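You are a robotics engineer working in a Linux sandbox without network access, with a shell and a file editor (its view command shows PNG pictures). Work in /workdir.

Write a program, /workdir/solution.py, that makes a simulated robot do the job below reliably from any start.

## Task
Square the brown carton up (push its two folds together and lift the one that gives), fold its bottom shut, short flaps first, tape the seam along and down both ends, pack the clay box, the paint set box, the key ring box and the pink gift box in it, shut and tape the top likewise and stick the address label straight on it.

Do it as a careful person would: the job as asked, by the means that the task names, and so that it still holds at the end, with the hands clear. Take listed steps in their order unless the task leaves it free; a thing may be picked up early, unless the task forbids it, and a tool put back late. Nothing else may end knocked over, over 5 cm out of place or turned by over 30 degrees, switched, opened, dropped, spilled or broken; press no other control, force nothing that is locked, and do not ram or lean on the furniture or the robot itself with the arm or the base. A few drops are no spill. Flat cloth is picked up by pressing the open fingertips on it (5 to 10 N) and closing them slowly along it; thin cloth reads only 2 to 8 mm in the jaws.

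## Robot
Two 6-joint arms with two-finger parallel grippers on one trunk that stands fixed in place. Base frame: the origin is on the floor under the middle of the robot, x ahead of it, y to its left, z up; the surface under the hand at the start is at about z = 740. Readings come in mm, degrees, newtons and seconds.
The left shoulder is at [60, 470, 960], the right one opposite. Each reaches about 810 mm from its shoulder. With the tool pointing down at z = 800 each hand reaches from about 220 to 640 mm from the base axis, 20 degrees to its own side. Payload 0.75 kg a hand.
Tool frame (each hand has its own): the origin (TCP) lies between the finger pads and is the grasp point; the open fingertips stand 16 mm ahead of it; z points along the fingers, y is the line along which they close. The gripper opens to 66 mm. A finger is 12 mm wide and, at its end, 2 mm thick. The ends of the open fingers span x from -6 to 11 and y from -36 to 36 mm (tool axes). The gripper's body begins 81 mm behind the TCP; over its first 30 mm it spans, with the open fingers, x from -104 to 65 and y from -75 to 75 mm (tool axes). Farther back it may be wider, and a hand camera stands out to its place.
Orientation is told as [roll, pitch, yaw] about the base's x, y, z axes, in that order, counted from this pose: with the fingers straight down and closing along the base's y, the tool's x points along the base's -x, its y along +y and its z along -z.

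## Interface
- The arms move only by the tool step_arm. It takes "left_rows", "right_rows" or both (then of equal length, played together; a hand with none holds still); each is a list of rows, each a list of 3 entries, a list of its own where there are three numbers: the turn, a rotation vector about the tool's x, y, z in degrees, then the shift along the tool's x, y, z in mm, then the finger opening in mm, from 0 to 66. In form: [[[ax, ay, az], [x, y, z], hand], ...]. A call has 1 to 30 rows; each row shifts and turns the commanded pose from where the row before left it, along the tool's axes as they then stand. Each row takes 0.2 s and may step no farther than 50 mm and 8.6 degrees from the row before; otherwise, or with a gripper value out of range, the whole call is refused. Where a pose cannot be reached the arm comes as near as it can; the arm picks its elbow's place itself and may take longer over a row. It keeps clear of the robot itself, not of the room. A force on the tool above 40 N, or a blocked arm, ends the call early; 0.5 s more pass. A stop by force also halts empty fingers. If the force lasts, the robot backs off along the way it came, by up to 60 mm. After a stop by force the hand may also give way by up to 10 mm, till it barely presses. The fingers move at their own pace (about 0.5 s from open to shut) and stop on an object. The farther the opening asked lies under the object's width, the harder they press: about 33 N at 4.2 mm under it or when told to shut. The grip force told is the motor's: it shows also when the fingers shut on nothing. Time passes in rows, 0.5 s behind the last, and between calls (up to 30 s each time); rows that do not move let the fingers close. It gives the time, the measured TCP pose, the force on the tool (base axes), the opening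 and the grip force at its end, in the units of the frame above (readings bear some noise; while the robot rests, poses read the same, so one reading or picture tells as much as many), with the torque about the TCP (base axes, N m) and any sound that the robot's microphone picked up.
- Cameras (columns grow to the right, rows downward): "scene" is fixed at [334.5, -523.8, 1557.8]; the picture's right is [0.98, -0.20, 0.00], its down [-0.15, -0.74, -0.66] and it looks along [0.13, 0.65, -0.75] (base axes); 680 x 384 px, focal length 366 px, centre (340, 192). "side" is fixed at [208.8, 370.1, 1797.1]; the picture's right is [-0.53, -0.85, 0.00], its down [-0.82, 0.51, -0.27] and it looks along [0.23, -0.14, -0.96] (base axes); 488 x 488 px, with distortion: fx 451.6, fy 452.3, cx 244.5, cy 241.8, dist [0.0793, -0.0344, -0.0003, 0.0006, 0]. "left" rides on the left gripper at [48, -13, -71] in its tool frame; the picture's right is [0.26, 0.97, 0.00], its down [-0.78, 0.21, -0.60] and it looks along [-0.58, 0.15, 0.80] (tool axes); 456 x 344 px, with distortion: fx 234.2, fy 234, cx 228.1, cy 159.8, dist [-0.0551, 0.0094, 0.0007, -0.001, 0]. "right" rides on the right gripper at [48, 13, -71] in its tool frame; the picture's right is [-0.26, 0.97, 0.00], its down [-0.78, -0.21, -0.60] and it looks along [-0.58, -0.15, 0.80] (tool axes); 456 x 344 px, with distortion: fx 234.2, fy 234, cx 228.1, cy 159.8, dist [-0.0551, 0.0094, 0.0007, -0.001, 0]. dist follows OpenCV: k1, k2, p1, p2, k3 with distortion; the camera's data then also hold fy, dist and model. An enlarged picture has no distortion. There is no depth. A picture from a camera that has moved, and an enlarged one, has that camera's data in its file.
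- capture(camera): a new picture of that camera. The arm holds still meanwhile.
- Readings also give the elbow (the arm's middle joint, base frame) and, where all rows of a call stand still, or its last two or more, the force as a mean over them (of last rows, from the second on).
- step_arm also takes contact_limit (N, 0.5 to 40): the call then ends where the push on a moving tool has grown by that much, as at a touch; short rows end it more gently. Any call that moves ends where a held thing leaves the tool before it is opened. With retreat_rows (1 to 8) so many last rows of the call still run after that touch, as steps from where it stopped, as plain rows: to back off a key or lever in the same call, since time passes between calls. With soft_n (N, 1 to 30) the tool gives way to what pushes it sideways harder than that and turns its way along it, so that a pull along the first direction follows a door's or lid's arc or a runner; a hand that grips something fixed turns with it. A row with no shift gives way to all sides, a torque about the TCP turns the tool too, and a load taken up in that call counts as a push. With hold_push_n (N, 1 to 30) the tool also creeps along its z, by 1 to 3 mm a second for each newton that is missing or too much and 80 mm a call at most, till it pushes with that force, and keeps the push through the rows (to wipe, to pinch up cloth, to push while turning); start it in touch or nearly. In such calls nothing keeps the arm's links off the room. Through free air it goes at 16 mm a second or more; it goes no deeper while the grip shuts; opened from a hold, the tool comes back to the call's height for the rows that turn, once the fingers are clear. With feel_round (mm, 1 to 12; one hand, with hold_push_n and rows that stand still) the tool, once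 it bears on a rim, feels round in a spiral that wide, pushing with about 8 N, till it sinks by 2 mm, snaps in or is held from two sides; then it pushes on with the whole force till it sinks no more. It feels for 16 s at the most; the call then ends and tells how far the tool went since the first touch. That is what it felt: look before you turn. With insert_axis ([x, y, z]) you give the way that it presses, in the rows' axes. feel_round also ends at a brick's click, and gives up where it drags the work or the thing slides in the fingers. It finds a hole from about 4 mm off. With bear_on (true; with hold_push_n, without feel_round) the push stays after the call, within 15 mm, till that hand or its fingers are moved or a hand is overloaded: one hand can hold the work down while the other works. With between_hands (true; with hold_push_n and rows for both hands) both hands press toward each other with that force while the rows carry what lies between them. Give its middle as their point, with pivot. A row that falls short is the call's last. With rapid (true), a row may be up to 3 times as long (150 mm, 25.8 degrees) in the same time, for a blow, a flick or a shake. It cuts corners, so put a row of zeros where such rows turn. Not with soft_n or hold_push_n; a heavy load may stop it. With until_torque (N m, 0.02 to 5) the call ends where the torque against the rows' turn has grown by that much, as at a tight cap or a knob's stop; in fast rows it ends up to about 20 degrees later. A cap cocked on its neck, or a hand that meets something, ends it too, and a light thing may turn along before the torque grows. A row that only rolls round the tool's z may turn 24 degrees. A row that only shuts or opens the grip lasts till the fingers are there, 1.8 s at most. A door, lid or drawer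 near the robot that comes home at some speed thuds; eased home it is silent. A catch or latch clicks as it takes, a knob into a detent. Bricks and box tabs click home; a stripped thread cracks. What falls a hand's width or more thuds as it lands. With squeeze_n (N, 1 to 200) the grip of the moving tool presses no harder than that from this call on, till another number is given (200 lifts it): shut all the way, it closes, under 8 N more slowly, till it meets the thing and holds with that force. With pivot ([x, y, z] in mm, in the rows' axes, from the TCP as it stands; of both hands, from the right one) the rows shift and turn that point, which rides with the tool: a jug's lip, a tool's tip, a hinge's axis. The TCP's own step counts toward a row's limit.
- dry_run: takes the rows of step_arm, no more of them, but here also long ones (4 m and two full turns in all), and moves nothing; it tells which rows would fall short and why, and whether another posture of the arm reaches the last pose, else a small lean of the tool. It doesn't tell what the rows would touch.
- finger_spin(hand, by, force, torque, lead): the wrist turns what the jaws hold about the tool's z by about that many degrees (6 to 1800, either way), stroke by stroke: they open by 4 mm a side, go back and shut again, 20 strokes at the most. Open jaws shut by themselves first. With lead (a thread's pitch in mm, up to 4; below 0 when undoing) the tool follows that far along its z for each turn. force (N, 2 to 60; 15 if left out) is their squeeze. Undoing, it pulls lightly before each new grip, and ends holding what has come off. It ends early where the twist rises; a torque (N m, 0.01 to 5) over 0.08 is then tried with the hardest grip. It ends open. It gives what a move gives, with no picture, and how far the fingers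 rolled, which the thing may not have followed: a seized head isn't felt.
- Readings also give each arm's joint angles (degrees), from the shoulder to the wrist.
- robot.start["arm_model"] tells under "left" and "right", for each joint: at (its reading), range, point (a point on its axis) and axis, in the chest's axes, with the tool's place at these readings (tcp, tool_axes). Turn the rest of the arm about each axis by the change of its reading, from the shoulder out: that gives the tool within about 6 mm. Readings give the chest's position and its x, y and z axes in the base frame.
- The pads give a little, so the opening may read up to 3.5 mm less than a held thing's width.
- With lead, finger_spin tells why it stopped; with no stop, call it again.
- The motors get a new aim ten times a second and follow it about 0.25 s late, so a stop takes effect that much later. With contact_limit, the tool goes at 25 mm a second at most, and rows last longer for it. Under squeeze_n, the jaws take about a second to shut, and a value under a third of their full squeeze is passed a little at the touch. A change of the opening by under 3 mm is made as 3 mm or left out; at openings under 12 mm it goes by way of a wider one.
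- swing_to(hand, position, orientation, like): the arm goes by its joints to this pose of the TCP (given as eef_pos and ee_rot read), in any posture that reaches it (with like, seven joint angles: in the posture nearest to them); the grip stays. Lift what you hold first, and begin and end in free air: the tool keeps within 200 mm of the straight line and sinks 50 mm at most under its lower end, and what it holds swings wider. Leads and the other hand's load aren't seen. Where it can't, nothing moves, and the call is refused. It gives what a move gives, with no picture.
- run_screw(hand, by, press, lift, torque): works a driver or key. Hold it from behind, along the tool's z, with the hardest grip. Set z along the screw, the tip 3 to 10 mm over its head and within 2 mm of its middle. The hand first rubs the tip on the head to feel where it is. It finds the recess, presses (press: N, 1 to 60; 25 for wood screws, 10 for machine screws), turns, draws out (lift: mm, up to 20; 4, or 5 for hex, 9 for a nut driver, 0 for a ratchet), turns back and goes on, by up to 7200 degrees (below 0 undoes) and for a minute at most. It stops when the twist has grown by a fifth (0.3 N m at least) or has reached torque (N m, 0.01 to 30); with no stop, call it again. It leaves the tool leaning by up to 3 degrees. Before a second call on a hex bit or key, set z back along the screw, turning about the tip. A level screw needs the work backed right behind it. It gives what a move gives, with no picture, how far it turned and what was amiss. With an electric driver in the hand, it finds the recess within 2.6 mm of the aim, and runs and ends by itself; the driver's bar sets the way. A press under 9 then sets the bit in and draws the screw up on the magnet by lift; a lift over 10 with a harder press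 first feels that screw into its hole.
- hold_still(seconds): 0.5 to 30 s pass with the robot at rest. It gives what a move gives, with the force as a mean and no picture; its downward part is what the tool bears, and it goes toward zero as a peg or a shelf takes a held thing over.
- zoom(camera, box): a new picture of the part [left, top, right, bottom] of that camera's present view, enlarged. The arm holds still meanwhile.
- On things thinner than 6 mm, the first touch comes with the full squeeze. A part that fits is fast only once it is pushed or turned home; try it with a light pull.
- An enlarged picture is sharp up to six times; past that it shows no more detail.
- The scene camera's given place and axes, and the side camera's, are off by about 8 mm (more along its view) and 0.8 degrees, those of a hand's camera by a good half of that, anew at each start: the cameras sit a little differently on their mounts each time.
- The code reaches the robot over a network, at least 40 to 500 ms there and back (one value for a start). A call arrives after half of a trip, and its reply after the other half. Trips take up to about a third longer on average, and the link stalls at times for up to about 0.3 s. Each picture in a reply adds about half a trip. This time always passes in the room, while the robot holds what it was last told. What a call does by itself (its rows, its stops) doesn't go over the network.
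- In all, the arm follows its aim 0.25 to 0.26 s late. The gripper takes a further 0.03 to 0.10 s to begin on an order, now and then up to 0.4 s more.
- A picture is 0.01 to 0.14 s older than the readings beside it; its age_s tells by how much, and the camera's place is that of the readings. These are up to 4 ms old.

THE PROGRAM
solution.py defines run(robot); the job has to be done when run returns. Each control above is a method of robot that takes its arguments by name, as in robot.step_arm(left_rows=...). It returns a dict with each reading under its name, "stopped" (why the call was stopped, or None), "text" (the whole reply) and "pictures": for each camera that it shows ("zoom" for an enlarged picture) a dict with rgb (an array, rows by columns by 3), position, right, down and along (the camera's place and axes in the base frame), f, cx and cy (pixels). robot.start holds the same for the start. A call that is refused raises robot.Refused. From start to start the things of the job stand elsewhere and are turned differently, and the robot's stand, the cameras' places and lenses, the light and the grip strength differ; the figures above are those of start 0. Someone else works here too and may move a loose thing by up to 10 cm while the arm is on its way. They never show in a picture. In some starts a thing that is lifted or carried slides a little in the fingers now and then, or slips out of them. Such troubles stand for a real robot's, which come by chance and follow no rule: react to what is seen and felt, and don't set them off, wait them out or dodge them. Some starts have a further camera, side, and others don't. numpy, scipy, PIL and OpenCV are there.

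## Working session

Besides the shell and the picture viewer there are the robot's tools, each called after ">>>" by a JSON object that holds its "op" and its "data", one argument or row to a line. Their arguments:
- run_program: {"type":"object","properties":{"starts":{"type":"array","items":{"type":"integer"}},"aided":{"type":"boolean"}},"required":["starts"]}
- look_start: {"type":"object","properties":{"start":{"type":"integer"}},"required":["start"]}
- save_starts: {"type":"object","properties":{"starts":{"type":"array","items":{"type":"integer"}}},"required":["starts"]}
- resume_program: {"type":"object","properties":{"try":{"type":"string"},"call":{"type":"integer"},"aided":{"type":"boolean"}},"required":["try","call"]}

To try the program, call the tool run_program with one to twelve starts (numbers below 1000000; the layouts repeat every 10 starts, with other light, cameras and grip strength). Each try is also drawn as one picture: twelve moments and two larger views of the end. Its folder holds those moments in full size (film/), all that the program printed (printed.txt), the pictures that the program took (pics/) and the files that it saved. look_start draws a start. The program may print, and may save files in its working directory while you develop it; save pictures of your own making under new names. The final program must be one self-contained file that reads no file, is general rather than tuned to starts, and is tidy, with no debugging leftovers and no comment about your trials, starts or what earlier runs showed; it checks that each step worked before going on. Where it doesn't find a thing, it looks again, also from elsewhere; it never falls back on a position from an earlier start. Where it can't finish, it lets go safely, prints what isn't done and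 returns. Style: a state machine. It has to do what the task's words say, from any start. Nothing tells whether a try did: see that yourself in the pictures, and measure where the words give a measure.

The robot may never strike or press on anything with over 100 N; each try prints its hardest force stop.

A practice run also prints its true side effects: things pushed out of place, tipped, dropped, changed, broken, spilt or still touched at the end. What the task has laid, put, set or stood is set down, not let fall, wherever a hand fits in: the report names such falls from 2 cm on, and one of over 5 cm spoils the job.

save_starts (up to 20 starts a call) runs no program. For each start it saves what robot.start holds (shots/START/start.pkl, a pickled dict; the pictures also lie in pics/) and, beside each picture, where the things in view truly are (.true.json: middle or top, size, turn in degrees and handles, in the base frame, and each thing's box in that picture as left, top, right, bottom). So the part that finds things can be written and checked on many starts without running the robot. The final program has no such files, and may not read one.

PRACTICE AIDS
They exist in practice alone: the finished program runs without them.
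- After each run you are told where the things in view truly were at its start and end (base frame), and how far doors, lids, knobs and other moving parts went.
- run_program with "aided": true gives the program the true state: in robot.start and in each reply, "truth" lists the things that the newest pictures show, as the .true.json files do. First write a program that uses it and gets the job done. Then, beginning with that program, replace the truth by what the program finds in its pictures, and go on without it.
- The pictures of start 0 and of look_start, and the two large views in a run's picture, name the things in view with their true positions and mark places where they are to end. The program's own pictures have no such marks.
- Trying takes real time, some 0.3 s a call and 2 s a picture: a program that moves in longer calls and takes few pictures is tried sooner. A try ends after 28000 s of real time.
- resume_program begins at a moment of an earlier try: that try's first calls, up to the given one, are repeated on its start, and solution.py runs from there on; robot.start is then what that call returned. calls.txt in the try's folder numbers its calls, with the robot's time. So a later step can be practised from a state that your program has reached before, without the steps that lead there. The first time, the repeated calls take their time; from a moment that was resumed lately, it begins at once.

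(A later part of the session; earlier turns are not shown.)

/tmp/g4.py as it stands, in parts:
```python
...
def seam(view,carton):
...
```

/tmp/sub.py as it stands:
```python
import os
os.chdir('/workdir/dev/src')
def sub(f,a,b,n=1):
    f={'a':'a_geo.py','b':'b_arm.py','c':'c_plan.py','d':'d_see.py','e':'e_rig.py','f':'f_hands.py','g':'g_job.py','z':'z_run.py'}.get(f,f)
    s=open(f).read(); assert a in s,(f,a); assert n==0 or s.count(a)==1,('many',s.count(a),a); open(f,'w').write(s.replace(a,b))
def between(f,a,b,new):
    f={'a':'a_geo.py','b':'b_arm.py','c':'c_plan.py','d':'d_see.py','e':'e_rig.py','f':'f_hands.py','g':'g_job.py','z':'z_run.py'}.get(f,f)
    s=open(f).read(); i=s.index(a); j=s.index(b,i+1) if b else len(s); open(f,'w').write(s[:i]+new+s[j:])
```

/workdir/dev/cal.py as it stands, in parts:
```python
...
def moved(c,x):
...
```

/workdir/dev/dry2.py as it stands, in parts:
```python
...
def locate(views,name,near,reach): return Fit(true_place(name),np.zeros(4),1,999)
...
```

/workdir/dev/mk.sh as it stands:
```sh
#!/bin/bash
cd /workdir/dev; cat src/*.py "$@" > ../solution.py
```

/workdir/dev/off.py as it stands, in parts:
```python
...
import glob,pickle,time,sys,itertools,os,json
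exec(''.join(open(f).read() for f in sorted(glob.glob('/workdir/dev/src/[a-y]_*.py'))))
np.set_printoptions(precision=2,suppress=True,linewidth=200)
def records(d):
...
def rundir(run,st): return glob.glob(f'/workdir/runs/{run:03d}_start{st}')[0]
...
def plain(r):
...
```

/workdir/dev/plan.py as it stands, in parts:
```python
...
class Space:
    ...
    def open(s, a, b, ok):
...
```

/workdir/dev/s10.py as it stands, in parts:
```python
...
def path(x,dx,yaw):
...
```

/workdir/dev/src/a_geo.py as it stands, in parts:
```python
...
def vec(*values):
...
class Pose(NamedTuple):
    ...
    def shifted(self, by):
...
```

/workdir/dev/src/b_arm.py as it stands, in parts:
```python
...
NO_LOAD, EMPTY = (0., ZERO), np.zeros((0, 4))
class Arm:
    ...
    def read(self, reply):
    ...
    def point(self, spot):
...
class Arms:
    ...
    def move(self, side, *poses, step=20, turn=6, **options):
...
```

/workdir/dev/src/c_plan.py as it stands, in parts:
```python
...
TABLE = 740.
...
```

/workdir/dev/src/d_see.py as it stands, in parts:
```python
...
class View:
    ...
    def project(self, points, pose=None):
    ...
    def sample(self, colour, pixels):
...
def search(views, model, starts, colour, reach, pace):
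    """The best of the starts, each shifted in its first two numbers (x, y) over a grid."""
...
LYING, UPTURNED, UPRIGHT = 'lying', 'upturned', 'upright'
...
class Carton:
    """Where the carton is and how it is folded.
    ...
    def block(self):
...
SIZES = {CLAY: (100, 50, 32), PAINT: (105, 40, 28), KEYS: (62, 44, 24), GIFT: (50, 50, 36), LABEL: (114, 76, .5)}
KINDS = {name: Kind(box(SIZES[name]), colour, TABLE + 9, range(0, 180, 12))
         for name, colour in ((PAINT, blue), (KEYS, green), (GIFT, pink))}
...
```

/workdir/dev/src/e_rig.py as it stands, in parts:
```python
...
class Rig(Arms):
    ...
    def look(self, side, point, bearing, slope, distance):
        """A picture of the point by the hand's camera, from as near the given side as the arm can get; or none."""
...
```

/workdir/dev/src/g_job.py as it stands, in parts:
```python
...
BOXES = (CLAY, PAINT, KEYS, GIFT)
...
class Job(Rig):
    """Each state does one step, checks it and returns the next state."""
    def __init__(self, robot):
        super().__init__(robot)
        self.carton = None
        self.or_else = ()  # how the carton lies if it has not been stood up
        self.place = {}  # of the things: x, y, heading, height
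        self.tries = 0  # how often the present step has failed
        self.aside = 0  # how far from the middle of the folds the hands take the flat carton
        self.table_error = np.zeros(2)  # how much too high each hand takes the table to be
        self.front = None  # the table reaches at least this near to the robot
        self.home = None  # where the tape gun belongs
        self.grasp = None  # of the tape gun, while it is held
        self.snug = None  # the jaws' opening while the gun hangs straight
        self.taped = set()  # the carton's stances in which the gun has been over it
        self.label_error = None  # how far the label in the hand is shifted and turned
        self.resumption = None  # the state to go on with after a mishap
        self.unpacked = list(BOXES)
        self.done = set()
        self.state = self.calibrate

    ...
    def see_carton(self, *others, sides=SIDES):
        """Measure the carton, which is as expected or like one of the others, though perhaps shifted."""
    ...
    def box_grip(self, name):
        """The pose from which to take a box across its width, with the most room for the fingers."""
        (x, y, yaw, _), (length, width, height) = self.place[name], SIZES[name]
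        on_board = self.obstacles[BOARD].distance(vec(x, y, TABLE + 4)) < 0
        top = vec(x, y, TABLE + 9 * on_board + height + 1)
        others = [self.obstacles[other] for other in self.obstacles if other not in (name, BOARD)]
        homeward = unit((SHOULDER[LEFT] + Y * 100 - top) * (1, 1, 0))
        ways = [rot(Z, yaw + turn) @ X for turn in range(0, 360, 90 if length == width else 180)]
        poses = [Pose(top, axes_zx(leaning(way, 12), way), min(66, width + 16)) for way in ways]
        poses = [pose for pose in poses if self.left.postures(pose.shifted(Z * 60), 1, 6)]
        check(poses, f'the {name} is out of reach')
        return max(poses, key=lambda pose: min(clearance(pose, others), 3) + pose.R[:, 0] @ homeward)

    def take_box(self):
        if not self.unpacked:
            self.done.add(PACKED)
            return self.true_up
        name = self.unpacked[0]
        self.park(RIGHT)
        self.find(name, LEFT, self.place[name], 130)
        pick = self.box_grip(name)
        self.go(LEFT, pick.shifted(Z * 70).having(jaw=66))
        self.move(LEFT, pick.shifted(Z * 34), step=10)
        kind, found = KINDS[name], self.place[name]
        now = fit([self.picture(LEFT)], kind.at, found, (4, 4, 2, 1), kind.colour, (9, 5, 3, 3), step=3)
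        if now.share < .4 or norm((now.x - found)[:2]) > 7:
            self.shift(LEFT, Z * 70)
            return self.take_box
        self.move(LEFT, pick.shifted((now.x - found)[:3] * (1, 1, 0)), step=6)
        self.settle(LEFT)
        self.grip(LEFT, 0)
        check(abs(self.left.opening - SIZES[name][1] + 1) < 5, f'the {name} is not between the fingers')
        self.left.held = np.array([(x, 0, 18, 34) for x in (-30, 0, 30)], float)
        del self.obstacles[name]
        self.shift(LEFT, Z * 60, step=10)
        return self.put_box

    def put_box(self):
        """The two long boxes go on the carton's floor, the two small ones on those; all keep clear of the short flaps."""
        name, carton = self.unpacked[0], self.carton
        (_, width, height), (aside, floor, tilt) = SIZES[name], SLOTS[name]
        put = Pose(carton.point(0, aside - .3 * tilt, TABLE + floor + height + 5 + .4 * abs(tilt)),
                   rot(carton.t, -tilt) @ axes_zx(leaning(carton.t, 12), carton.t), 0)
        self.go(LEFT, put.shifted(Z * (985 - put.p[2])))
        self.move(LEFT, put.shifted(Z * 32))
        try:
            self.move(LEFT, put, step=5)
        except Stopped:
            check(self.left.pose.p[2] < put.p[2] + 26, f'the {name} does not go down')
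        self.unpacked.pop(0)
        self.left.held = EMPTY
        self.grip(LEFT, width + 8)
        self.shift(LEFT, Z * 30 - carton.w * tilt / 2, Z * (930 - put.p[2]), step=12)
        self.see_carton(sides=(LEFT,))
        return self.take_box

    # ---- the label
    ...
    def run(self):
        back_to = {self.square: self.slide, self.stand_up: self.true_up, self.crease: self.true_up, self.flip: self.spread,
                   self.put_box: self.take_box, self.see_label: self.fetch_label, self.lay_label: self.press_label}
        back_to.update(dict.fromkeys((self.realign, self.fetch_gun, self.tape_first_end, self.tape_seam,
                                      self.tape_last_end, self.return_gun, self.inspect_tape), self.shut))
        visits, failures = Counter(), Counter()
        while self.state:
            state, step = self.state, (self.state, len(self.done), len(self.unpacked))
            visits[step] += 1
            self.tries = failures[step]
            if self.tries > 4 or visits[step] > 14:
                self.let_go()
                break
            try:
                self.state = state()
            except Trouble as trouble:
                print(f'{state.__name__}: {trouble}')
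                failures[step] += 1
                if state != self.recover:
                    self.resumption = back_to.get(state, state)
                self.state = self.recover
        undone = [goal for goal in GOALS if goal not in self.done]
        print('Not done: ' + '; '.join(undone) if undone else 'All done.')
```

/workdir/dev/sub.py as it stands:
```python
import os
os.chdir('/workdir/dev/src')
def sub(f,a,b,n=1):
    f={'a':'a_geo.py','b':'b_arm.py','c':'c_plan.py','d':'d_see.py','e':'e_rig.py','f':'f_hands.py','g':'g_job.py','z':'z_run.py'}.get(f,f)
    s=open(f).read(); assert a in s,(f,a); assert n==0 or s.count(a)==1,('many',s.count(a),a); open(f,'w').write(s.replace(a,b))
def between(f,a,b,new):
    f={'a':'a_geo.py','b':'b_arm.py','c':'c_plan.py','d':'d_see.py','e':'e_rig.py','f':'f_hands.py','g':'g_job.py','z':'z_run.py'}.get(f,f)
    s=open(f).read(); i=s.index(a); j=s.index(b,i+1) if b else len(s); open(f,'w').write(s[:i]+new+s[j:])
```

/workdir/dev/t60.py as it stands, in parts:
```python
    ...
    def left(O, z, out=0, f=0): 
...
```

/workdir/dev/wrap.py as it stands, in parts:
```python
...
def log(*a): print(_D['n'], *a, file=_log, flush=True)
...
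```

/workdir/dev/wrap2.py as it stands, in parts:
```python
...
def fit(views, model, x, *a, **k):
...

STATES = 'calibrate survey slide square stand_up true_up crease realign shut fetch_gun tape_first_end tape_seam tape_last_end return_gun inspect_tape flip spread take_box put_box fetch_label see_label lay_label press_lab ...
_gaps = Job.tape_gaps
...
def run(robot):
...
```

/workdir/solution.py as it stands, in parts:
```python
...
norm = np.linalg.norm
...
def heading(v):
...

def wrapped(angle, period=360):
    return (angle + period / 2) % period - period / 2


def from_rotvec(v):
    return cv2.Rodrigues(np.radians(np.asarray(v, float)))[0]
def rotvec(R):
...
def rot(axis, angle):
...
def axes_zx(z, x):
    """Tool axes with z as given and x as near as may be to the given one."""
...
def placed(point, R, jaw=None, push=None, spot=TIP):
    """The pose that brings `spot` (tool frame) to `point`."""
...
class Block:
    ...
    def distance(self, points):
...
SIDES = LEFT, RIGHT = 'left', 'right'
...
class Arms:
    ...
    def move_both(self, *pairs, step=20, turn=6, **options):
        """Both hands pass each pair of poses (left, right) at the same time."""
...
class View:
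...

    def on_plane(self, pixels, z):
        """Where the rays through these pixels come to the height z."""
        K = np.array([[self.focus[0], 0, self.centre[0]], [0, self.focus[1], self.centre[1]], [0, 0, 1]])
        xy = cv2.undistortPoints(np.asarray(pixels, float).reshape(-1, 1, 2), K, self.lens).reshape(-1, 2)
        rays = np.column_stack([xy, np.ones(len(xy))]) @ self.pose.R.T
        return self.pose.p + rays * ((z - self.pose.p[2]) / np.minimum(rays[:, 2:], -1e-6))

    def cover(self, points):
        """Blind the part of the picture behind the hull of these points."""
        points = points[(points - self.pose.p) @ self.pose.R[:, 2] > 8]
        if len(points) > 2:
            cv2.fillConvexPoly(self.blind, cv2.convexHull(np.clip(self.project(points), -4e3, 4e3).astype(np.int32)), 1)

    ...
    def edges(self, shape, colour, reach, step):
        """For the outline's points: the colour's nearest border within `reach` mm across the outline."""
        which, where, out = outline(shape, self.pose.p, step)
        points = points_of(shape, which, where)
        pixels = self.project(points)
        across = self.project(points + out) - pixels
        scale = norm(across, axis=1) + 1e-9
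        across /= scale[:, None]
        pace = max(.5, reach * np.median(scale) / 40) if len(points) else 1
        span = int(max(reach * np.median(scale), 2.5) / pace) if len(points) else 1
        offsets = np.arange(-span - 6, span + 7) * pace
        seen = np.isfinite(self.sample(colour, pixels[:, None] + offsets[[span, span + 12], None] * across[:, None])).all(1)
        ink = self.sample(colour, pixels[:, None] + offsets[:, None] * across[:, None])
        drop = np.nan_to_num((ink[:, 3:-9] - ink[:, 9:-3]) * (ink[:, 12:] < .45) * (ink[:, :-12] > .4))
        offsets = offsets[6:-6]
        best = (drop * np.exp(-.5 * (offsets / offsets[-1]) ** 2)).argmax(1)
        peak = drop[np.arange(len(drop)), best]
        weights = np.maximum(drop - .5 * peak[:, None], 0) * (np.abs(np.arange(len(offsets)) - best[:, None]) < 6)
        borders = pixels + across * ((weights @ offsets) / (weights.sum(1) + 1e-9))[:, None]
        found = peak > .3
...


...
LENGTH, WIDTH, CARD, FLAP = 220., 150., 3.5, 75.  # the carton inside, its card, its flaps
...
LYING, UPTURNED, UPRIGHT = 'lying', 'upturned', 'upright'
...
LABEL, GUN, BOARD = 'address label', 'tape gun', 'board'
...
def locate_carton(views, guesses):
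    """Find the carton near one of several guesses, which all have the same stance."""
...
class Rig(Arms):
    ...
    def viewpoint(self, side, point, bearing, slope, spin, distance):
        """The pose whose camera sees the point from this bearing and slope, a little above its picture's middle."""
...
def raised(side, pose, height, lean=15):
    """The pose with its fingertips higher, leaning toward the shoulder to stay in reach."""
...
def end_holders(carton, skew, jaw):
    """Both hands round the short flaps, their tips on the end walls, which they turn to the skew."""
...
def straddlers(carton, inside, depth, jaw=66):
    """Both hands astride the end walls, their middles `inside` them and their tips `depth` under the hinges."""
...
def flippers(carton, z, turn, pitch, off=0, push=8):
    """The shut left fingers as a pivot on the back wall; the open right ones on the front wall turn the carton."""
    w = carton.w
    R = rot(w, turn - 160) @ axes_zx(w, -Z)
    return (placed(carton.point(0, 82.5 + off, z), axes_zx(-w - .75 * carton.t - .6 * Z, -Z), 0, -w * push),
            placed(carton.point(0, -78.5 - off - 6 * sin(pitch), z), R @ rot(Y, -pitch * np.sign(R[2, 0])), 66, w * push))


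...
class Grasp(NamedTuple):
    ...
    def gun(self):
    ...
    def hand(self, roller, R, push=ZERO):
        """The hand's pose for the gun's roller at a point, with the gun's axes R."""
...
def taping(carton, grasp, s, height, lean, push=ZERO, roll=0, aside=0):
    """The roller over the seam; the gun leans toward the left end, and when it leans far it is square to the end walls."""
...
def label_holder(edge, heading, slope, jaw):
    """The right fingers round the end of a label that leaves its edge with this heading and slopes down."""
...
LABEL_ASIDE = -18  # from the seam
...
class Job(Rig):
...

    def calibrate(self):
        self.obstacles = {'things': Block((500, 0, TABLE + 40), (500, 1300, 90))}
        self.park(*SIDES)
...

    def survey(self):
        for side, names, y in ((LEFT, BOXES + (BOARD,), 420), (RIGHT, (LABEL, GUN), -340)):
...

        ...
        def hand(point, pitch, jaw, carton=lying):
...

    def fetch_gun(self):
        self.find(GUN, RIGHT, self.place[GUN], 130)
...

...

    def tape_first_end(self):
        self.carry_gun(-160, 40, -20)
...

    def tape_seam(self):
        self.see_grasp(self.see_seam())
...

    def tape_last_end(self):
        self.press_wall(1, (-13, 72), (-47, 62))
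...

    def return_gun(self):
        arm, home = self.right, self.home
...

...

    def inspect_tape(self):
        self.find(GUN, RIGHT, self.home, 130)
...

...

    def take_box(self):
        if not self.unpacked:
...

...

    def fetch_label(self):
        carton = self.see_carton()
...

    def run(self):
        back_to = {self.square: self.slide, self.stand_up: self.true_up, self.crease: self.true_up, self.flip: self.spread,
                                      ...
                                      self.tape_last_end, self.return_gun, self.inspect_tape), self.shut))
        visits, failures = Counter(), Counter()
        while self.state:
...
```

View /workdir/pics/m.png

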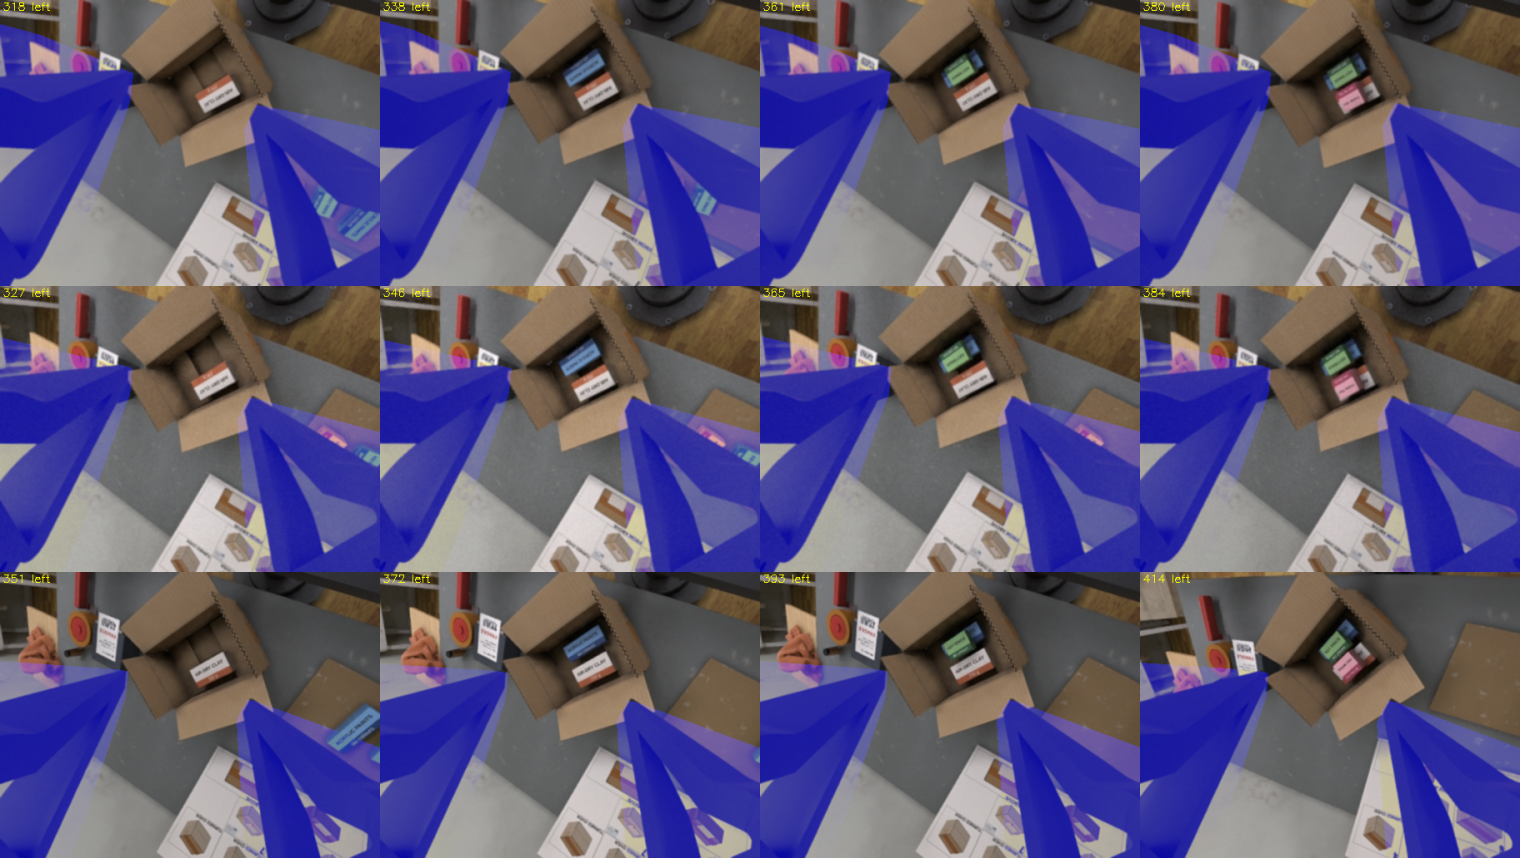

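```bash
cd /workdir; cat > /tmp/v2.py <<'EOF'
exec(open('/workdir/dev/off.py').read())
import re
def area(v,c,name):
    grid=np.mgrid[-98:99:4.,-62:63:4.].reshape(2,-1,1)
    return np.nansum(v.sample(KINDS[name].colour,v.project(c.point(*grid,TABLE+60)))>.5)*16/np.prod(SIZES[name][:2])
for d in sorted(glob.glob('/workdir/runs/1[12]*_start*')):
    if not os.path.exists(d+'/views.pkl'): continue
    RR=records(d)
    R=[r for r in RR if r['state']=='put_box' and r['camera']=='left']
    S=[r for r in RR if r['state']=='spread' and r['camera']=='left']
    if len(R)<4 or not S: continue
    L=open(d+'/log.txt').read().split('\n')
    out=[]
    for r in S[-1:]+R:
        ln=[l for l in L if re.match(r'\d+ +fit \d+ \[',l) and int(l.split()[0])>=r['n']][0]
        x=[float(a) for a in re.search(r'\[([^\]]*)\]',ln).group(1).split()]
        c=Carton(UPRIGHT,*x); v=plain(r)
        out.append(' '.join('%4.2f'%area(v,c,n) for n in BOXES))
    print(d[14:].ljust(13),' | '.join(out))
EOF
python3 /tmp/v2.py
```

```text
111_start60   0.00 0.00 0.00 0.00 | 0.80 0.00 0.00 0.00 | 0.84 1.06 0.00 0.04 | 0.85 0.37 1.36 0.03 | 0.19 0.38 1.25 1.53
111_start61   0.00 0.00 0.00 0.00 | 0.81 0.00 0.00 0.62 | 0.82 1.08 0.00 0.76 | 0.86 0.35 1.45 0.61 | 0.46 0.31 1.27 1.57
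111_start62   0.00 0.00 0.00 0.00 | 0.90 0.00 0.00 0.00 | 1.00 1.07 0.00 0.04 | 0.87 0.35 1.39 0.00 | 0.27 0.34 1.30 1.55
111_start63   0.01 0.00 0.02 0.00 | 0.88 0.00 0.00 0.01 | 0.91 1.14 0.01 0.02 | 0.91 0.35 1.43 0.03 | 0.26 0.34 1.35 1.52
111_start64   0.00 0.00 0.00 0.00 | 0.99 0.00 0.00 0.01 | 0.99 1.12 0.00 0.23 | 0.90 0.35 1.45 0.00 | 0.26 0.36 1.28 1.59
111_start65   0.03 0.00 0.00 0.00 | 0.81 0.00 0.00 0.00 | 0.86 1.02 0.00 0.10 | 0.80 0.37 1.28 0.06 | 0.27 0.39 1.19 1.54
111_start66   0.08 0.00 0.01 0.00 | 0.87 0.00 0.00 0.00 | 0.90 1.04 0.01 0.08 | 0.95 0.37 1.40 0.12 | 0.24 0.39 1.24 1.58
111_start67   0.02 0.00 0.00 0.00 | 0.84 0.00 0.00 0.00 | 0.86 1.12 0.00 0.11 | 0.83 0.37 1.43 0.04 | 0.19 0.35 1.31 1.56
111_start69   0.01 0.00 0.00 0.00 | 0.90 0.00 0.00 0.00 | 0.92 1.12 0.00 0.08 | 0.89 0.33 1.48 0.01 | 0.23 0.34 1.33 1.54
116_start80   0.00 0.00 0.00 0.00 | 0.88 0.00 0.00 0.57 | 0.90 1.17 0.00 0.71 | 0.83 0.35 1.50 0.79 | 0.23 0.36 1.33 1.56
116_start81   0.03 0.00 0.00 0.00 | 0.87 0.00 0.00 0.00 | 0.86 1.17 0.00 0.18 | 0.85 0.37 1.44 0.12 | 0.18 0.32 1.33 1.58
116_start82   0.02 0.00 0.00 0.00 | 0.91 0.00 0.00 0.00 | 0.96 1.09 0.00 0.01 | 0.80 0.34 1.37 0.01 | 0.23 0.34 1.28 1.54
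116_start83   0.03 0.00 0.00 0.01 | 0.85 0.00 0.00 0.00 | 0.96 1.14 0.01 0.06 | 0.89 0.35 1.42 0.02 | 0.25 0.35 1.34 1.57
116_start84   0.06 0.00 0.00 0.01 | 1.00 0.00 0.00 0.01 | 0.93 1.12 0.00 0.08 | 0.93 0.36 1.44 0.01 | 0.23 0.35 1.26 1.60
116_start85   0.00 0.00 0.00 0.00 | 0.90 0.00 0.00 0.00 | 0.92 1.18 0.00 0.10 | 0.87 0.36 1.55 0.01 | 0.18 0.36 1.41 1.67
116_start87   0.04 0.00 0.00 0.00 | 0.80 0.00 0.00 0.00 | 0.87 1.03 0.00 0.12 | 0.84 0.31 1.36 0.02 | 0.26 0.30 1.26 1.56
116_start88   0.05 0.00 0.00 0.01 | 0.96 0.00 0.02 0.00 | 1.01 1.06 0.02 0.14 | 0.89 0.35 1.44 0.04 | 0.31 0.33 1.30 1.53
116_start89   0.02 0.00 0.00 0.00 | 0.88 0.00 0.00 0.00 | 0.91 1.09 0.02 0.09 | 0.91 0.35 1.39 0.07 | 0.23 0.32 1.28 1.56
121_start105  0.00 0.00 0.00 0.00 | 0.87 0.00 0.00 0.00 | 0.86 1.07 0.00 0.08 | 0.86 0.35 1.44 0.04 | 0.20 0.35 1.30 1.54
121_start108  0.06 0.00 0.01 0.00 | 0.92 0.00 0.00 0.00 | 0.95 1.05 0.00 0.00 | 0.85 0.37 1.35 0.00 | 0.26 0.34 1.28 1.49
121_start90   0.03 0.00 0.00 0.00 | 0.88 0.00 0.00 0.00 | 0.91 1.09 0.00 0.12 | 0.88 0.34 1.46 0.04 | 0.25 0.31 1.31 1.54
121_start91   0.04 0.00 0.01 0.00 | 0.84 0.00 0.01 0.00 | 0.86 1.06 0.02 0.03 | 0.87 0.36 1.37 0.02 | 0.22 0.37 1.33 1.52
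121_start92   0.02 0.00 0.01 0.00 | 0.91 0.00 0.00 0.00 | 0.93 1.10 0.01 0.02 | 0.86 0.34 1.39 0.01 | 0.25 0.35 1.34 1.52
121_start93   0.05 0.00 0.02 0.02 | 0.88 0.00 0.03 0.00 | 0.90 1.07 0.03 0.04 | 0.84 0.35 1.41 0.04 | 0.27 0.34 1.30 1.50
121_start94   0.01 0.00 0.00 0.00 | 0.96 0.00 0.00 0.00 | 0.92 1.12 0.01 0.02 | 0.89 0.37 1.43 0.01 | 0.24 0.34 1.26 1.51
121_start95   0.05 0.00 0.01 0.01 | 0.93 0.00 0.00 0.01 | 0.96 1.18 0.01 0.13 | 0.93 0.39 1.51 0.04 | 0.20 0.36 1.43 1.80
121_start96   0.02 0.00 0.01 0.00 | 0.90 0.00 0.00 0.01 | 0.96 1.09 0.02 0.03 | 0.85 0.34 1.58 0.01 | 0.26 0.33 1.40 1.64
121_start97   0.04 0.00 0.00 0.00 | 0.84 0.00 0.00 0.00 | 0.85 1.05 0.01 0.04 | 0.86 0.36 1.33 0.06 | 0.28 0.37 1.16 1.48
121_start98   0.01 0.00 0.00 0.00 | 0.89 0.00 0.01 0.00 | 0.94 1.06 0.02 0.01 | 0.93 0.35 1.41 0.01 | 0.29 0.34 1.30 1.54
```

```bash
cd /workdir/dev; cat > /tmp/e.py <<'EOF'
exec(open('/workdir/dev/sub.py').read())
sub('g',"top = vec(x, y, TABLE + 9 * on_board + height + 1)","top = vec(x, y, TABLE + 9 * on_board + max(24, height - 3))")
sub('g',"self.move(LEFT, pick.shifted(Z * 34), step=10)","self.move(LEFT, pick.shifted(Z * 37), step=10)")
sub('g',"TABLE + floor + height + 5 + .4 * abs(tilt))","TABLE + floor + height + 3 + .4 * abs(tilt))")
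sub('g',"""        self.unpacked.pop(0)
        self.left.held = EMPTY
""","""        self.left.held = EMPTY
""")
sub('g',"""        self.see_carton(sides=(LEFT,))
        return self.take_box
""",'''        return self.inspect_box

    def inspect_box(self):
        """A box is packed once its colour shows inside the carton; one that has slipped is fetched from where it fell."""
        name, carton = self.unpacked[0], self.see_carton(sides=(LEFT,))
        inside = carton.point(*np.mgrid[-98:99:4, -62:63:4].reshape(2, -1, 1), TABLE + 60)
        for bearing, slope in ((125, 62), (150, 80)):
            for view in self.look(LEFT, carton.point(0, 0, carton.top + 25), bearing, slope, 390):
                areas = {box: 16 * (view.sample(KINDS[box].colour, view.project(inside)) > .5).sum() for box in BOXES}
                if areas[name] - self.colours_inside[name] > .4 * np.prod(SIZES[name][:2]):
                    self.colours_inside = areas
                    self.obstacles.pop(self.unpacked.pop(0), None)
                    return self.take_box
        return self.take_box
''')
sub('g',"""        self.unpacked = list(BOXES)
""","""        self.unpacked = list(BOXES)
        self.colours_inside = dict.fromkeys(BOXES, 0)  # the area of each box's colour that shows inside the carton
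""")
sub('g',"""                   self.put_box: self.take_box, self.see_label: self.fetch_label, self.lay_label: self.press_label}""",
"""                   self.take_box: self.inspect_box, self.put_box: self.inspect_box,
                   self.see_label: self.fetch_label, self.lay_label: self.press_label}""")
EOF
python3 /tmp/e.py; sed -i 's/take_box put_box fetch_label/take_box put_box inspect_box fetch_label/' wrap2.py; cat dry2.py; python3 - <<'EOF'
exec(open('/workdir/dev/off.py').read())
c=Carton(UPRIGHT,385,30,141,90,1,-58,1,-60)
print(c.block.centre+Z*c.block.half[2]/2, c.top)
EOF
```

```text
"""kinematic dry run with a perfect fake robot and true places"""
import sys,pickle,os,json,glob,numpy as np
os.environ['DRY']='1'; os.makedirs('/tmp/dry',exist_ok=True); os.chdir('/tmp/dry'); open('log.txt','w')
exec(open('/workdir/solution.py').read())
st=pickle.load(open(f'/workdir/shots/{sys.argv[1]}/start.pkl','rb')); TR={}
for f in glob.glob(f'/workdir/runs/089_start{sys.argv[1]}/views.pkl'):
    with open(f,'rb') as f:
        try:
            while 1: TR.update({t['name']:t for t in pickle.load(f)['truth']})
        except EOFError: pass
class Fake:
    start=st
    class Refused(Exception): pass
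M={}; SKIP={}
def _fake(s,name,**kw):
    _D['n']+=1
    for h,a in s.arm.items(): a.reading=a.posture-a.offset; a.opening=a.jaw
    return dict(st,text='',stopped=None)
Arms.call=_fake
_row=Arm.row
def _dry_row(s,pose):
    r=_row(s,pose); q=s.posture; f=sys._getframe(1); names=[]
    line=0
    while f: names.append(f.f_code.co_name); line=f.f_lineno if f.f_code.co_name==_D['state'] else line; job=f.f_locals.get("job"); f=f.f_back if not job else None
    if 'go_posture' not in names:
        m=M.setdefault((_D['state'],s.side),{}); at='@%d %s'%(line,np.round(pose.p).astype(int))
        def low(k,v,n=''): m[k]=min(m.get(k,(1e9,'')),(round(v),n+at))
        low('q3',q[2]); low('q5',abs(q[4])); low('joint',joint_margin(q))
        for n,b in list(job.obstacles.items())+[('room%d'%i,b) for i,b in enumerate(ROOM[1:])]:
            if n!=CARTON and n not in SKIP.get(_D['state'],()): low('room',clearance(pose,[b]),n)
        c,rad,w=arm_balls(s.side,q,s.jaw,s.held); o=job.arm[OTHER[s.side]]; c2,r2,_=arm_balls(o.side,o.posture,o.jaw,o.held)
        if 'move_both' not in names: low('other',(norm(c[:,None]-c2,axis=-1)-rad[:,None]-r2).min())
        if w[0]<265: low('wrist',w[2])
    return r
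Arm.row=_dry_row
def check(c,t): pass
Rig.picture=lambda s,c:None
Rig.close_ups=lambda s,p,z:[]
def true_place(name):
    t=TR[{GUN:'red tape gun',BOARD:'order ware board'}.get(name,name)]; O=vec(*t['centre']); yaw=t['yaw']+(90 if name in(LABEL,BOARD) else 0)
    if name==GUN: O=O-rot(Z,yaw)@vec(48.5,17,0)
    return vec(O[0],O[1],yaw,KINDS[name].height)
def locate(views,name,near,reach): return Fit(true_place(name),np.zeros(4),1,999)
def search(views,model,starts,*a): return starts[0]
def fit(views,model,x,*a,**k): return Fit(np.array(x),np.zeros(8),1,999)
def _cal(s):
    t=TR['brown carton']; s.obstacles={'things':Block((500,0,780),(500,1300,90))}; s.park(*SIDES); s.expect(Carton(LYING,*t['centre'][:2],t['yaw']+180,2)); return s.survey
Job.calibrate=_cal
_ex=Job.expect
def _dry_ex(s,c,*o): log('   expect',c.stance,c.numbers); _ex(s,c,*o)
Job.expect=_dry_ex
_save=lambda *a:None
if os.path.exists('/workdir/dev/dry_extra.py'): exec(open('/workdir/dev/dry_extra.py').read())
t0=time.time(); run(Fake)
LOW=dict(q3=45,q5=20,joint=12,room=10,other=5,wrist=912)
for k,m in M.items():
    bad=[f'{a} {b[0]} {b[1]};' for a,b in m.items() if b[0]<LOW[a] or len(sys.argv)>2]
    if bad: print(' ',*k,*bad)
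print(sys.argv[1],'calls',_D['n'],'cpu',round(time.time()-t0))
[384.59  29.5  870.89] 845.0
```

```bash
cd /workdir/dev; cat > /tmp/e.py <<'EOF'
exec(open('/workdir/dev/sub.py').read())
sub('g',"""                    self.obstacles.pop(self.unpacked.pop(0), None)
""","""                    self.unpacked.remove(name)
                    self.obstacles.pop(name, None)
""")
sub('g',"self.look(LEFT, carton.point(0, 0, carton.top + 25), bearing, slope, 390)","self.look(LEFT, carton.point(0, 0, carton.top + 26), bearing, slope, 390)")
EOF
python3 /tmp/e.py; cat dry_extra.py | head -30; cat >> dry_extra.py <<'EOF'
def _ib(s):
    c=s.carton
    for b,sl in ((125,62),(150,80)):
        if not s.look(LEFT,c.point(0,0,c.top+26),b,sl,390): print('no look',b)
    s.obstacles.pop(s.unpacked.pop(0),None); return s.take_box
_ib.__name__='inspect_box'; Job.inspect_box=_ib
EOF
./mk.sh wrap.py wrap2.py; for s in 0 1 2 3 4 5 6 7 8 9; do python3 dry2.py $s 2>&1 | grep -E "box|look|calls|rror|done|CRASH" | cut -c1-200; done
```

```text
SKIP={'fetch_gun':(GUN,),'return_gun':(GUN,),'take_box':BOXES+(BOARD,),'put_box':BOXES+(BOARD,),'fetch_label':(LABEL,)}
Job.see_seam=lambda s,*a:None
Job.tape_gaps=lambda s:0
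if 'OFF' in os.environ:
    _shut=Job.shut
    def shut(s):
        k=s.carton.stance
        if not _D.get(k):
            _D[k]=1; s.expect(Carton(k,*(s.carton.numbers[:4]+eval(os.environ['OFF'])),100,50,100,50))
        return _shut(s)
    Job.shut=shut
if 'SKEW' in os.environ:
    _su=Job.stand_up
    def stand_up(s):
        s.expect(s.carton.folded(skew=float(os.environ['SKEW']))); return _su(s)
    Job.stand_up=stand_up
    STOP='shut'
All done.
0 calls 376 cpu 8
All done.
  square left room 9 pink gift box@1422 [364 197 758];
1 calls 376 cpu 7
All done.
  square left room 5 clay box@1422 [365 168 758];
2 calls 377 cpu 8
All done.
3 calls 377 cpu 8
All done.
  take_box left room -15 room1@1834 [568 487 819];
4 calls 376 cpu 7
All done.
  square left room 3 pink gift box@1422 [389 217 757];
  take_box left room 0 room2@1834 [461 574 815];
5 calls 376 cpu 8
All done.
  square left room 4 clay box@1422 [352 178 757];
6 calls 376 cpu 7
All done.
7 calls 377 cpu 8
All done.
  square left room -1 clay box@1416 [385 207 752];
  take_box left q5 18 @1840 [402 451 773];
8 calls 376 cpu 8
All done.
  take_box left room -4 room1@1834 [559 371 819];
9 calls 376 cpu 8
```

```bash
cd /workdir/dev; ./mk.sh; cd ..; python3 -m pycodestyle --version; python3 -m pyflakes --version; awk 'length>125' solution.py | wc -l;  awk 'length>120' solution.py | wc -l; python3 - <<'EOF'
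import re,ast
s=open('/workdir/solution.py').read()
for m in re.finditer(r'\n{4,}',s): print('blank',s[:m.start()].count('\n')+1,len(m.group()))
L=s.split('\n')
for i,l in enumerate(L):
    if l.startswith('# ---'): print(i+1,len(l),[len(x) for x in L[i-3:i]],[len(x) for x in L[i+1:i+4]])
t=ast.parse(s)
names=[n.name for n in ast.walk(t) if isinstance(n,(ast.FunctionDef,ast.ClassDef))]+[n.id for a in t.body if isinstance(a,ast.Assign) for x in a.targets for n in ast.walk(x) if isinstance(n,ast.Name)]
for n in names:
    if len(re.findall(r'\b'+n+r'\b',s))<2: print('unused',n)
print(len(L))
EOF
```

```text
4
26
16 111 [18, 44, 0] [0, 19, 18]
117 111 [52, 0, 0] [0, 37, 34]
177 111 [67, 0, 0] [0, 79, 94]
388 111 [62, 0, 0] [0, 12, 44]
499 111 [15, 0, 0] [104, 0, 86]
705 111 [79, 0, 0] [0, 90, 85]
894 110 [103, 0, 0] [0, 86, 75]
1060 113 [21, 0, 0] [0, 46, 0]
1154 114 [61, 0, 0] [0, 66, 117]
1211 111 [39, 85, 0] [0, 119, 96]
unused wrapped
unused on_plane
2020
python3.13: No module named pycodestyle
python3.13: No module named pyflakes
```

```bash
cd /workdir/dev; grep -n "wrapped\|on_plane" wrap*.py off.py dry*.py; awk 'length>120 {print FILENAME":"FNR": "$0}' src/*.py | cut -c5-; tail -c 50 src/f_hands.py | od -c | tail -3
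```

```text
c_plan.py:106:         rows = 8 * max(max(norm(u.p - v.p) / step, norm(rotvec(u.R.T @ v.R)) / turn) for u, v in zip(probes, probes[1:]))
d_see.py:125:         seen = np.isfinite(self.sample(colour, pixels[:, None] + offsets[[span, span + 12], None] * across[:, None])).all(1)
d_see.py:168:             score = score + np.nansum(inside - .5, 1) + np.nansum(.5 - outside, 1) + np.nansum(inside * (1 - outside), 1)
e_rig.py:117:             poses = [self.viewpoint(side, point, bearing + turned, slope, spin, distance) for spin in range(-180, 180, 15)]
f_hands.py:57:     return [placed(carton.point(end * (LENGTH / 2 - inside), 18, carton.short_hinge - depth), R, jaw) for end in (1, -1)]
f_hands.py:84:             placed(carton.point(0, -78.5 - off - 6 * sin(pitch), z), R @ rot(Y, -pitch * np.sign(R[2, 0])), 66, w * push))
f_hands.py:104:     """How the gun sits in the hand: turned about the pads' axis, slid along and into the jaws, and prising them open."""
f_hands.py:141:     """The roller over the seam; the gun leans toward the left end, and when it leans far it is square to the end walls."""
g_job.py:60:                 if result.share > np.interp(len(views), (2, 6), (.6, .45)) and result.count > 45 and result.doubt[:2].max() < 2:
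g_job.py:78:             stance, result = max(results.items(), key=lambda item: item[1].share + .05 * (item[0] == self.carton.stance))
g_job.py:131:         places = [Carton(LYING, max(395, self.front + 90), self.place[LABEL][1] + dy, 90, 2) for dy in range(270, 229, -8)]
g_job.py:232:         self.move(LEFT, *[hand(start - lying.w * back, pitch, 44) for back, pitch in ((95, 18), (22, 15), (0, 7))], step=12)
g_job.py:263:         self.move_both(*[end_holders(carton, 90, 36)] * 3, out, [raised(*hand, 45) for hand in zip(SIDES, out)], step=12)
g_job.py:270:         """Where the right arm stretches alike to both ends, so far from the label feeder that the gun's roll passes it."""
g_job.py:275:             if self.obstacles[LABEL].distance(place.point(np.arange(-260, -110, 5)[:, None], 0, place.top - 60)).min() > 36:
g_job.py:291:         self.move_both(*[straddlers(goal, 9, 32)] * 3, out, [raised(*hand, 80, 20) for hand in zip(SIDES, out)], step=12)
g_job.py:448:         """Press the tape on to an end wall at spots from the first height and lean to the last, zigzag over its middle."""
g_job.py:478:         """Bring the gun upright from the first end. So far out the arm can only just lift it, but each try draws it in."""
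g_job.py:542:         """The number of spots along the seam and down the ends that are no warmer in colour than the card beside them."""
g_job.py:546:             views += self.look(side, carton.point(85 * end, 0, carton.top - 10), heading(carton.t * end - carton.w * .6), 45, 270)
g_job.py:548:         spots += [(carton.point(113.5 * end, 0, carton.top - down), carton.t * end) for end in (1, -1) for down in (14, 31, 48)]
g_job.py:640:         """The two long boxes go on the carton's floor, the two small ones on those; all keep clear of the short flaps."""
g_job.py:657:         """A box is packed once its colour shows inside the carton; one that has slipped is fetched from where it fell."""
g_job.py:691:         return label_holder(carton.point(s, LABEL_ASIDE, carton.top + height) - shift, carton.heading - 180 - twist, 24, jaw)
g_job.py:702:         result = fit(views, hanging_label, search(views, hanging_label, starts, white, 24, 4), (8, 8, 8, 4, 6), white, step=5)
g_job.py:783:         back_to = {self.square: self.slide, self.stand_up: self.true_up, self.crease: self.true_up, self.flip: self.spread,
0000040       X   ,       R       @       Z   )   ,       j   a   w   )
0000060  \n  \n
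0000062
```

```bash
cd /workdir/dev; rm -rf /tmp/src_before; cp -r src /tmp/src_before; cat > /tmp/e.py <<'EOF'
exec(open('/workdir/dev/sub.py').read())
sub('a','''def wrapped(angle, period=360):
    return (angle + period / 2) % period - period / 2


''','')
between('d','    def on_plane(','    def cover(','')
sub('c',"""        rows = 8 * max(max(norm(u.p - v.p) / step, norm(rotvec(u.R.T @ v.R)) / turn) for u, v in zip(probes, probes[1:]))
""","""        rows = 8 * max(max(norm(u.p - v.p) / step, norm(rotvec(u.R.T @ v.R)) / turn)
                       for u, v in zip(probes, probes[1:]))
""")
sub('d',"""        seen = np.isfinite(self.sample(colour, pixels[:, None] + offsets[[span, span + 12], None] * across[:, None])).all(1)
        ink = self.sample(colour, pixels[:, None] + offsets[:, None] * across[:, None])
""","""        ink = self.sample(colour, pixels[:, None] + offsets[:, None] * across[:, None])
        seen = np.isfinite(ink[:, [span, span + 12]]).all(1)
""")
sub('d',"""            score = score + np.nansum(inside - .5, 1) + np.nansum(.5 - outside, 1) + np.nansum(inside * (1 - outside), 1)
""","""            score = score + np.nansum([inside - .5, .5 - outside, inside * (1 - outside)], (0, 2))
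""")
sub('e',"""            poses = [self.viewpoint(side, point, bearing + turned, slope, spin, distance) for spin in range(-180, 180, 15)]
""","""            poses = [self.viewpoint(side, point, bearing + turned, slope, spin, distance)
                     for spin in range(-180, 180, 15)]
""")
sub('f',"""    return [placed(carton.point(end * (LENGTH / 2 - inside), 18, carton.short_hinge - depth), R, jaw) for end in (1, -1)]
""","""    return [placed(carton.point(end * (LENGTH / 2 - inside), 18, carton.short_hinge - depth), R, jaw)
            for end in (1, -1)]
""")
sub('f',"""    R = rot(w, turn - 160) @ axes_zx(w, -Z)
""","""    R = rot(w, turn - 160) @ axes_zx(w, -Z)
    R = R @ rot(Y, -pitch * np.sign(R[2, 0]))
""")
sub('f',"R @ rot(Y, -pitch * np.sign(R[2, 0])), 66, w * push))","R, 66, w * push))")
sub('f',"turned about the pads' axis, slid along and into the jaws, and prising them open.","turned about the pads' axis, slid along and into the jaws, prising them open.")
sub('f',"The roller over the seam; the gun leans toward the left end, and when it leans far it is square to the end walls.","The roller over the seam. The gun leans toward the left end; when it leans far it is square to the end walls.")
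sub('g',"""                if result.share > np.interp(len(views), (2, 6), (.6, .45)) and result.count > 45 and result.doubt[:2].max() < 2:
""","""                enough = np.interp(len(views), (2, 6), (.6, .45))
                if result.share > enough and result.count > 45 and result.doubt[:2].max() < 2:
""")
sub('g',"""            stance, result = max(results.items(), key=lambda item: item[1].share + .05 * (item[0] == self.carton.stance))
""","""            stance = max(results, key=lambda stance: results[stance].share + .05 * (stance == self.carton.stance))
            result = results[stance]
""")
sub('g',"""        places = [Carton(LYING, max(395, self.front + 90), self.place[LABEL][1] + dy, 90, 2) for dy in range(270, 229, -8)]
""","""        x, y = max(395, self.front + 90), self.place[LABEL][1]
        places = [Carton(LYING, x, y + dy, 90, 2) for dy in range(270, 229, -8)]
""")
sub('g',"""        self.move(LEFT, *[hand(start - lying.w * back, pitch, 44) for back, pitch in ((95, 18), (22, 15), (0, 7))], step=12)
""","""        way = (95, 18), (22, 15), (0, 7)
        self.move(LEFT, *[hand(start - lying.w * back, pitch, 44) for back, pitch in way], step=12)
""")
sub('g',"""        self.move_both(*[end_holders(carton, 90, 36)] * 3, out, [raised(*hand, 45) for hand in zip(SIDES, out)], step=12)
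""","""        away = [raised(*hand, 45) for hand in zip(SIDES, out)]
        self.move_both(*[end_holders(carton, 90, 36)] * 3, out, away, step=12)
""")
sub('g',"Where the right arm stretches alike to both ends, so far from the label feeder that the gun's roll passes it.","Where the right arm stretches alike to both ends, and the gun's roll clears the label feeder.")
sub('g',"""            if self.obstacles[LABEL].distance(place.point(np.arange(-260, -110, 5)[:, None], 0, place.top - 60)).min() > 36:
""","""            way_of_roll = place.point(np.arange(-260, -110, 5)[:, None], 0, place.top - 60)
            if self.obstacles[LABEL].distance(way_of_roll).min() > 36:
""")
sub('g',"""        self.move_both(*[straddlers(goal, 9, 32)] * 3, out, [raised(*hand, 80, 20) for hand in zip(SIDES, out)], step=12)
""","""        away = [raised(*hand, 80, 20) for hand in zip(SIDES, out)]
        self.move_both(*[straddlers(goal, 9, 32)] * 3, out, away, step=12)
""")
sub('g',"Press the tape on to an end wall at spots from the first height and lean to the last, zigzag over its middle.","Press the tape on to an end wall in a zigzag of spots, from the first height and lean to the last.")
sub('g',"Bring the gun upright from the first end. So far out the arm can only just lift it, but each try draws it in.","Bring the gun upright from the first end. If the arm stalls so far out, it must at least come nearer.")
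sub('g',"The number of spots along the seam and down the ends that are no warmer in colour than the card beside them.","How many spots along the seam and down the ends are no warmer in colour than the card beside them.")
sub('g',"""            views += self.look(side, carton.point(85 * end, 0, carton.top - 10), heading(carton.t * end - carton.w * .6), 45, 270)
""","""            bearing = heading(carton.t * end - carton.w * .6)
            views += self.look(side, carton.point(85 * end, 0, carton.top - 10), bearing, 45, 270)
""")
sub('g',"""carton.t * end) for end in (1, -1) for down in (14, 31, 48)]
""","""carton.t * end)
                  for end in (1, -1) for down in (14, 31, 48)]
""")
sub('g',"The two long boxes go on the carton's floor, the two small ones on those; all keep clear of the short flaps.","The long boxes go on the carton's floor, the small ones on those; all keep clear of the short flaps.")
sub('g',"A box is packed once its colour shows inside the carton; one that has slipped is fetched from where it fell.","A box is packed once its colour shows inside the carton; until then it is fetched from where it lies.")
sub('g',"""        return label_holder(carton.point(s, LABEL_ASIDE, carton.top + height) - shift, carton.heading - 180 - twist, 24, jaw)
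""","""        edge = carton.point(s, LABEL_ASIDE, carton.top + height)
        return label_holder(edge - shift, carton.heading - 180 - twist, 24, jaw)
""")
sub('g',"""        result = fit(views, hanging_label, search(views, hanging_label, starts, white, 24, 4), (8, 8, 8, 4, 6), white, step=5)
""","""        start = search(views, hanging_label, starts, white, 24, 4)
        result = fit(views, hanging_label, start, (8, 8, 8, 4, 6), white, step=5)
""")
between('g',"        back_to = {self.square","        visits, failures","""        back_to = {self.square: self.slide, self.stand_up: self.true_up, self.crease: self.true_up,
                   self.flip: self.spread, self.take_box: self.inspect_box, self.put_box: self.inspect_box,
                   self.see_label: self.fetch_label, self.lay_label: self.press_label}
        back_to.update(dict.fromkeys((self.realign, self.fetch_gun, self.tape_first_end, self.tape_seam,
                                      self.tape_last_end, self.return_gun, self.inspect_tape), self.shut))
""")
for name,doc in (("calibrate(self)","Learn the errors of the arms and the cameras from many views of the flat carton."),
 ("survey(self)","Find the boxes, their board, the label and the tape gun."),
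 ("fetch_gun(self)","Take the gun by its handle, rear it up and bend the wrist for taping."),
 ("tape_first_end(self)","Start the tape low on the right end wall, and take it up over the edge."),
 ("tape_seam(self)","Roll along the seam. The left hand makes way once the tape holds the flaps, and comes back behind the gun."),
 ("tape_last_end(self)","Take the tape down the left end wall, and draw the gun away so that it cuts."),
 ("return_gun(self)","Lay the gun back where it was found."),
 ("inspect_tape(self)","See that the gun is back and that the tape is whole."),
 ("take_box(self)","Pick up the next box, after a last look from close by in case it has been moved."),
 ("fetch_label(self)","Pinch the end of the label that stands out of the feeder, and peel it off."),
 ("run(self)","Go from state to state. After a mishap, recover and go back; give up on a step that keeps failing.")):
    sub('g',f"    def {name}:\n",f'    def {name}:\n        """{doc}"""\n')
import re,glob
for f in sorted(glob.glob('/workdir/dev/src/*.py')):
    s=open(f).read()
    s=re.sub(r'(?m)^# -{10,} (.*)$',lambda m:'# '+'-'*(117-len(m.group(1)))+' '+m.group(1),s)
    s=s.strip('\n')+('\n' if 'z_run' in f else '\n\n\n')
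    open(f,'w').write(s)
EOF
python3 /tmp/e.py; ./mk.sh; awk 'length>120' ../solution.py; grep -c "" ../solution.py; tail -8 ../solution.py; python3 - <<'EOF'
import re
s=open('/workdir/solution.py').read()
print([s[:m.start()].count('\n')+1 for m in re.finditer(r'\n{4,}',s)])
EOF
cat > /tmp/cmp.py <<'EOF'
import sys,glob
src=open('/workdir/dev/off.py').read().replace('/workdir/dev/src',sys.argv[1])
exec(src)
R=records(rundir(121,90))
V=[plain(r) for r in R if r['state']=='spread'][-4:]
f=locate_carton(V,[Carton(UPRIGHT,370,20,135,90,0,-55,0,-55)]); print(f)
V=[plain(r) for r in R if r['state']=='survey' and r['camera']=='left']
for n in BOXES: print(locate(V,n,vec(440,420,0),190))
c=Carton(UPTURNED,400,20,141); print(flippers(c,840,30,20)[1][:2])
EOF
python3 /tmp/cmp.py /tmp/src_before > /tmp/a.txt; python3 /tmp/cmp.py /workdir/dev/src > /tmp/b.txt; diff /tmp/a.txt /tmp/b.txt && echo same; head -3 /tmp/b.txt | cut -c1-200; ./mk.sh wrap.py wrap2.py; python3 dry2.py 3 | tail -4
```

```text
2035
                    self.resumption = back_to.get(state, state)
                self.state = self.recover
        undone = [goal for goal in GOALS if goal not in self.done]
        print('Not done: ' + '; '.join(undone) if undone else 'All done.')


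def run(robot):
    Job(robot).run()
[]
same
Fit(x=array([387.42,  27.61, 141.6 ,  92.53,   0.87, -59.67,   1.49, -61.71]), doubt=array([0.26, 0.28, 0.18, 0.29, 0.4 , 1.01, 0.32, 0.66]), share=np.float64(0.7419354838709677), count=414)
Fit(x=array([523.48, 544.06,  10.27, 745.18]), doubt=array([0.39, 0.39, 0.51, 0.83]), share=np.float64(0.796875), count=204)
Fit(x=array([531.49, 465.28,   1.39, 747.06]), doubt=array([0.39, 0.25, 0.37, 0.66]), share=np.float64(0.9795081967213115), count=239)
  flip right joint 10 @1797 [333 -41 938]; wrist 909 @1803 [334 -44 824];
  spread right q5 16 @1817 [309 -70 837];
  fetch_label right room 1 room0@1902 [ 321 -269  853]; wrist 907 @1904 [ 363 -272  820];
3 calls 377 cpu 7
```

```bash
cd /workdir/dev; ./mk.sh; cp ../solution.py /workdir/dev/clean_122.py; python3 -c "import ast;ast.parse(open('/workdir/solution.py').read())"
```

```text
(no output)
```

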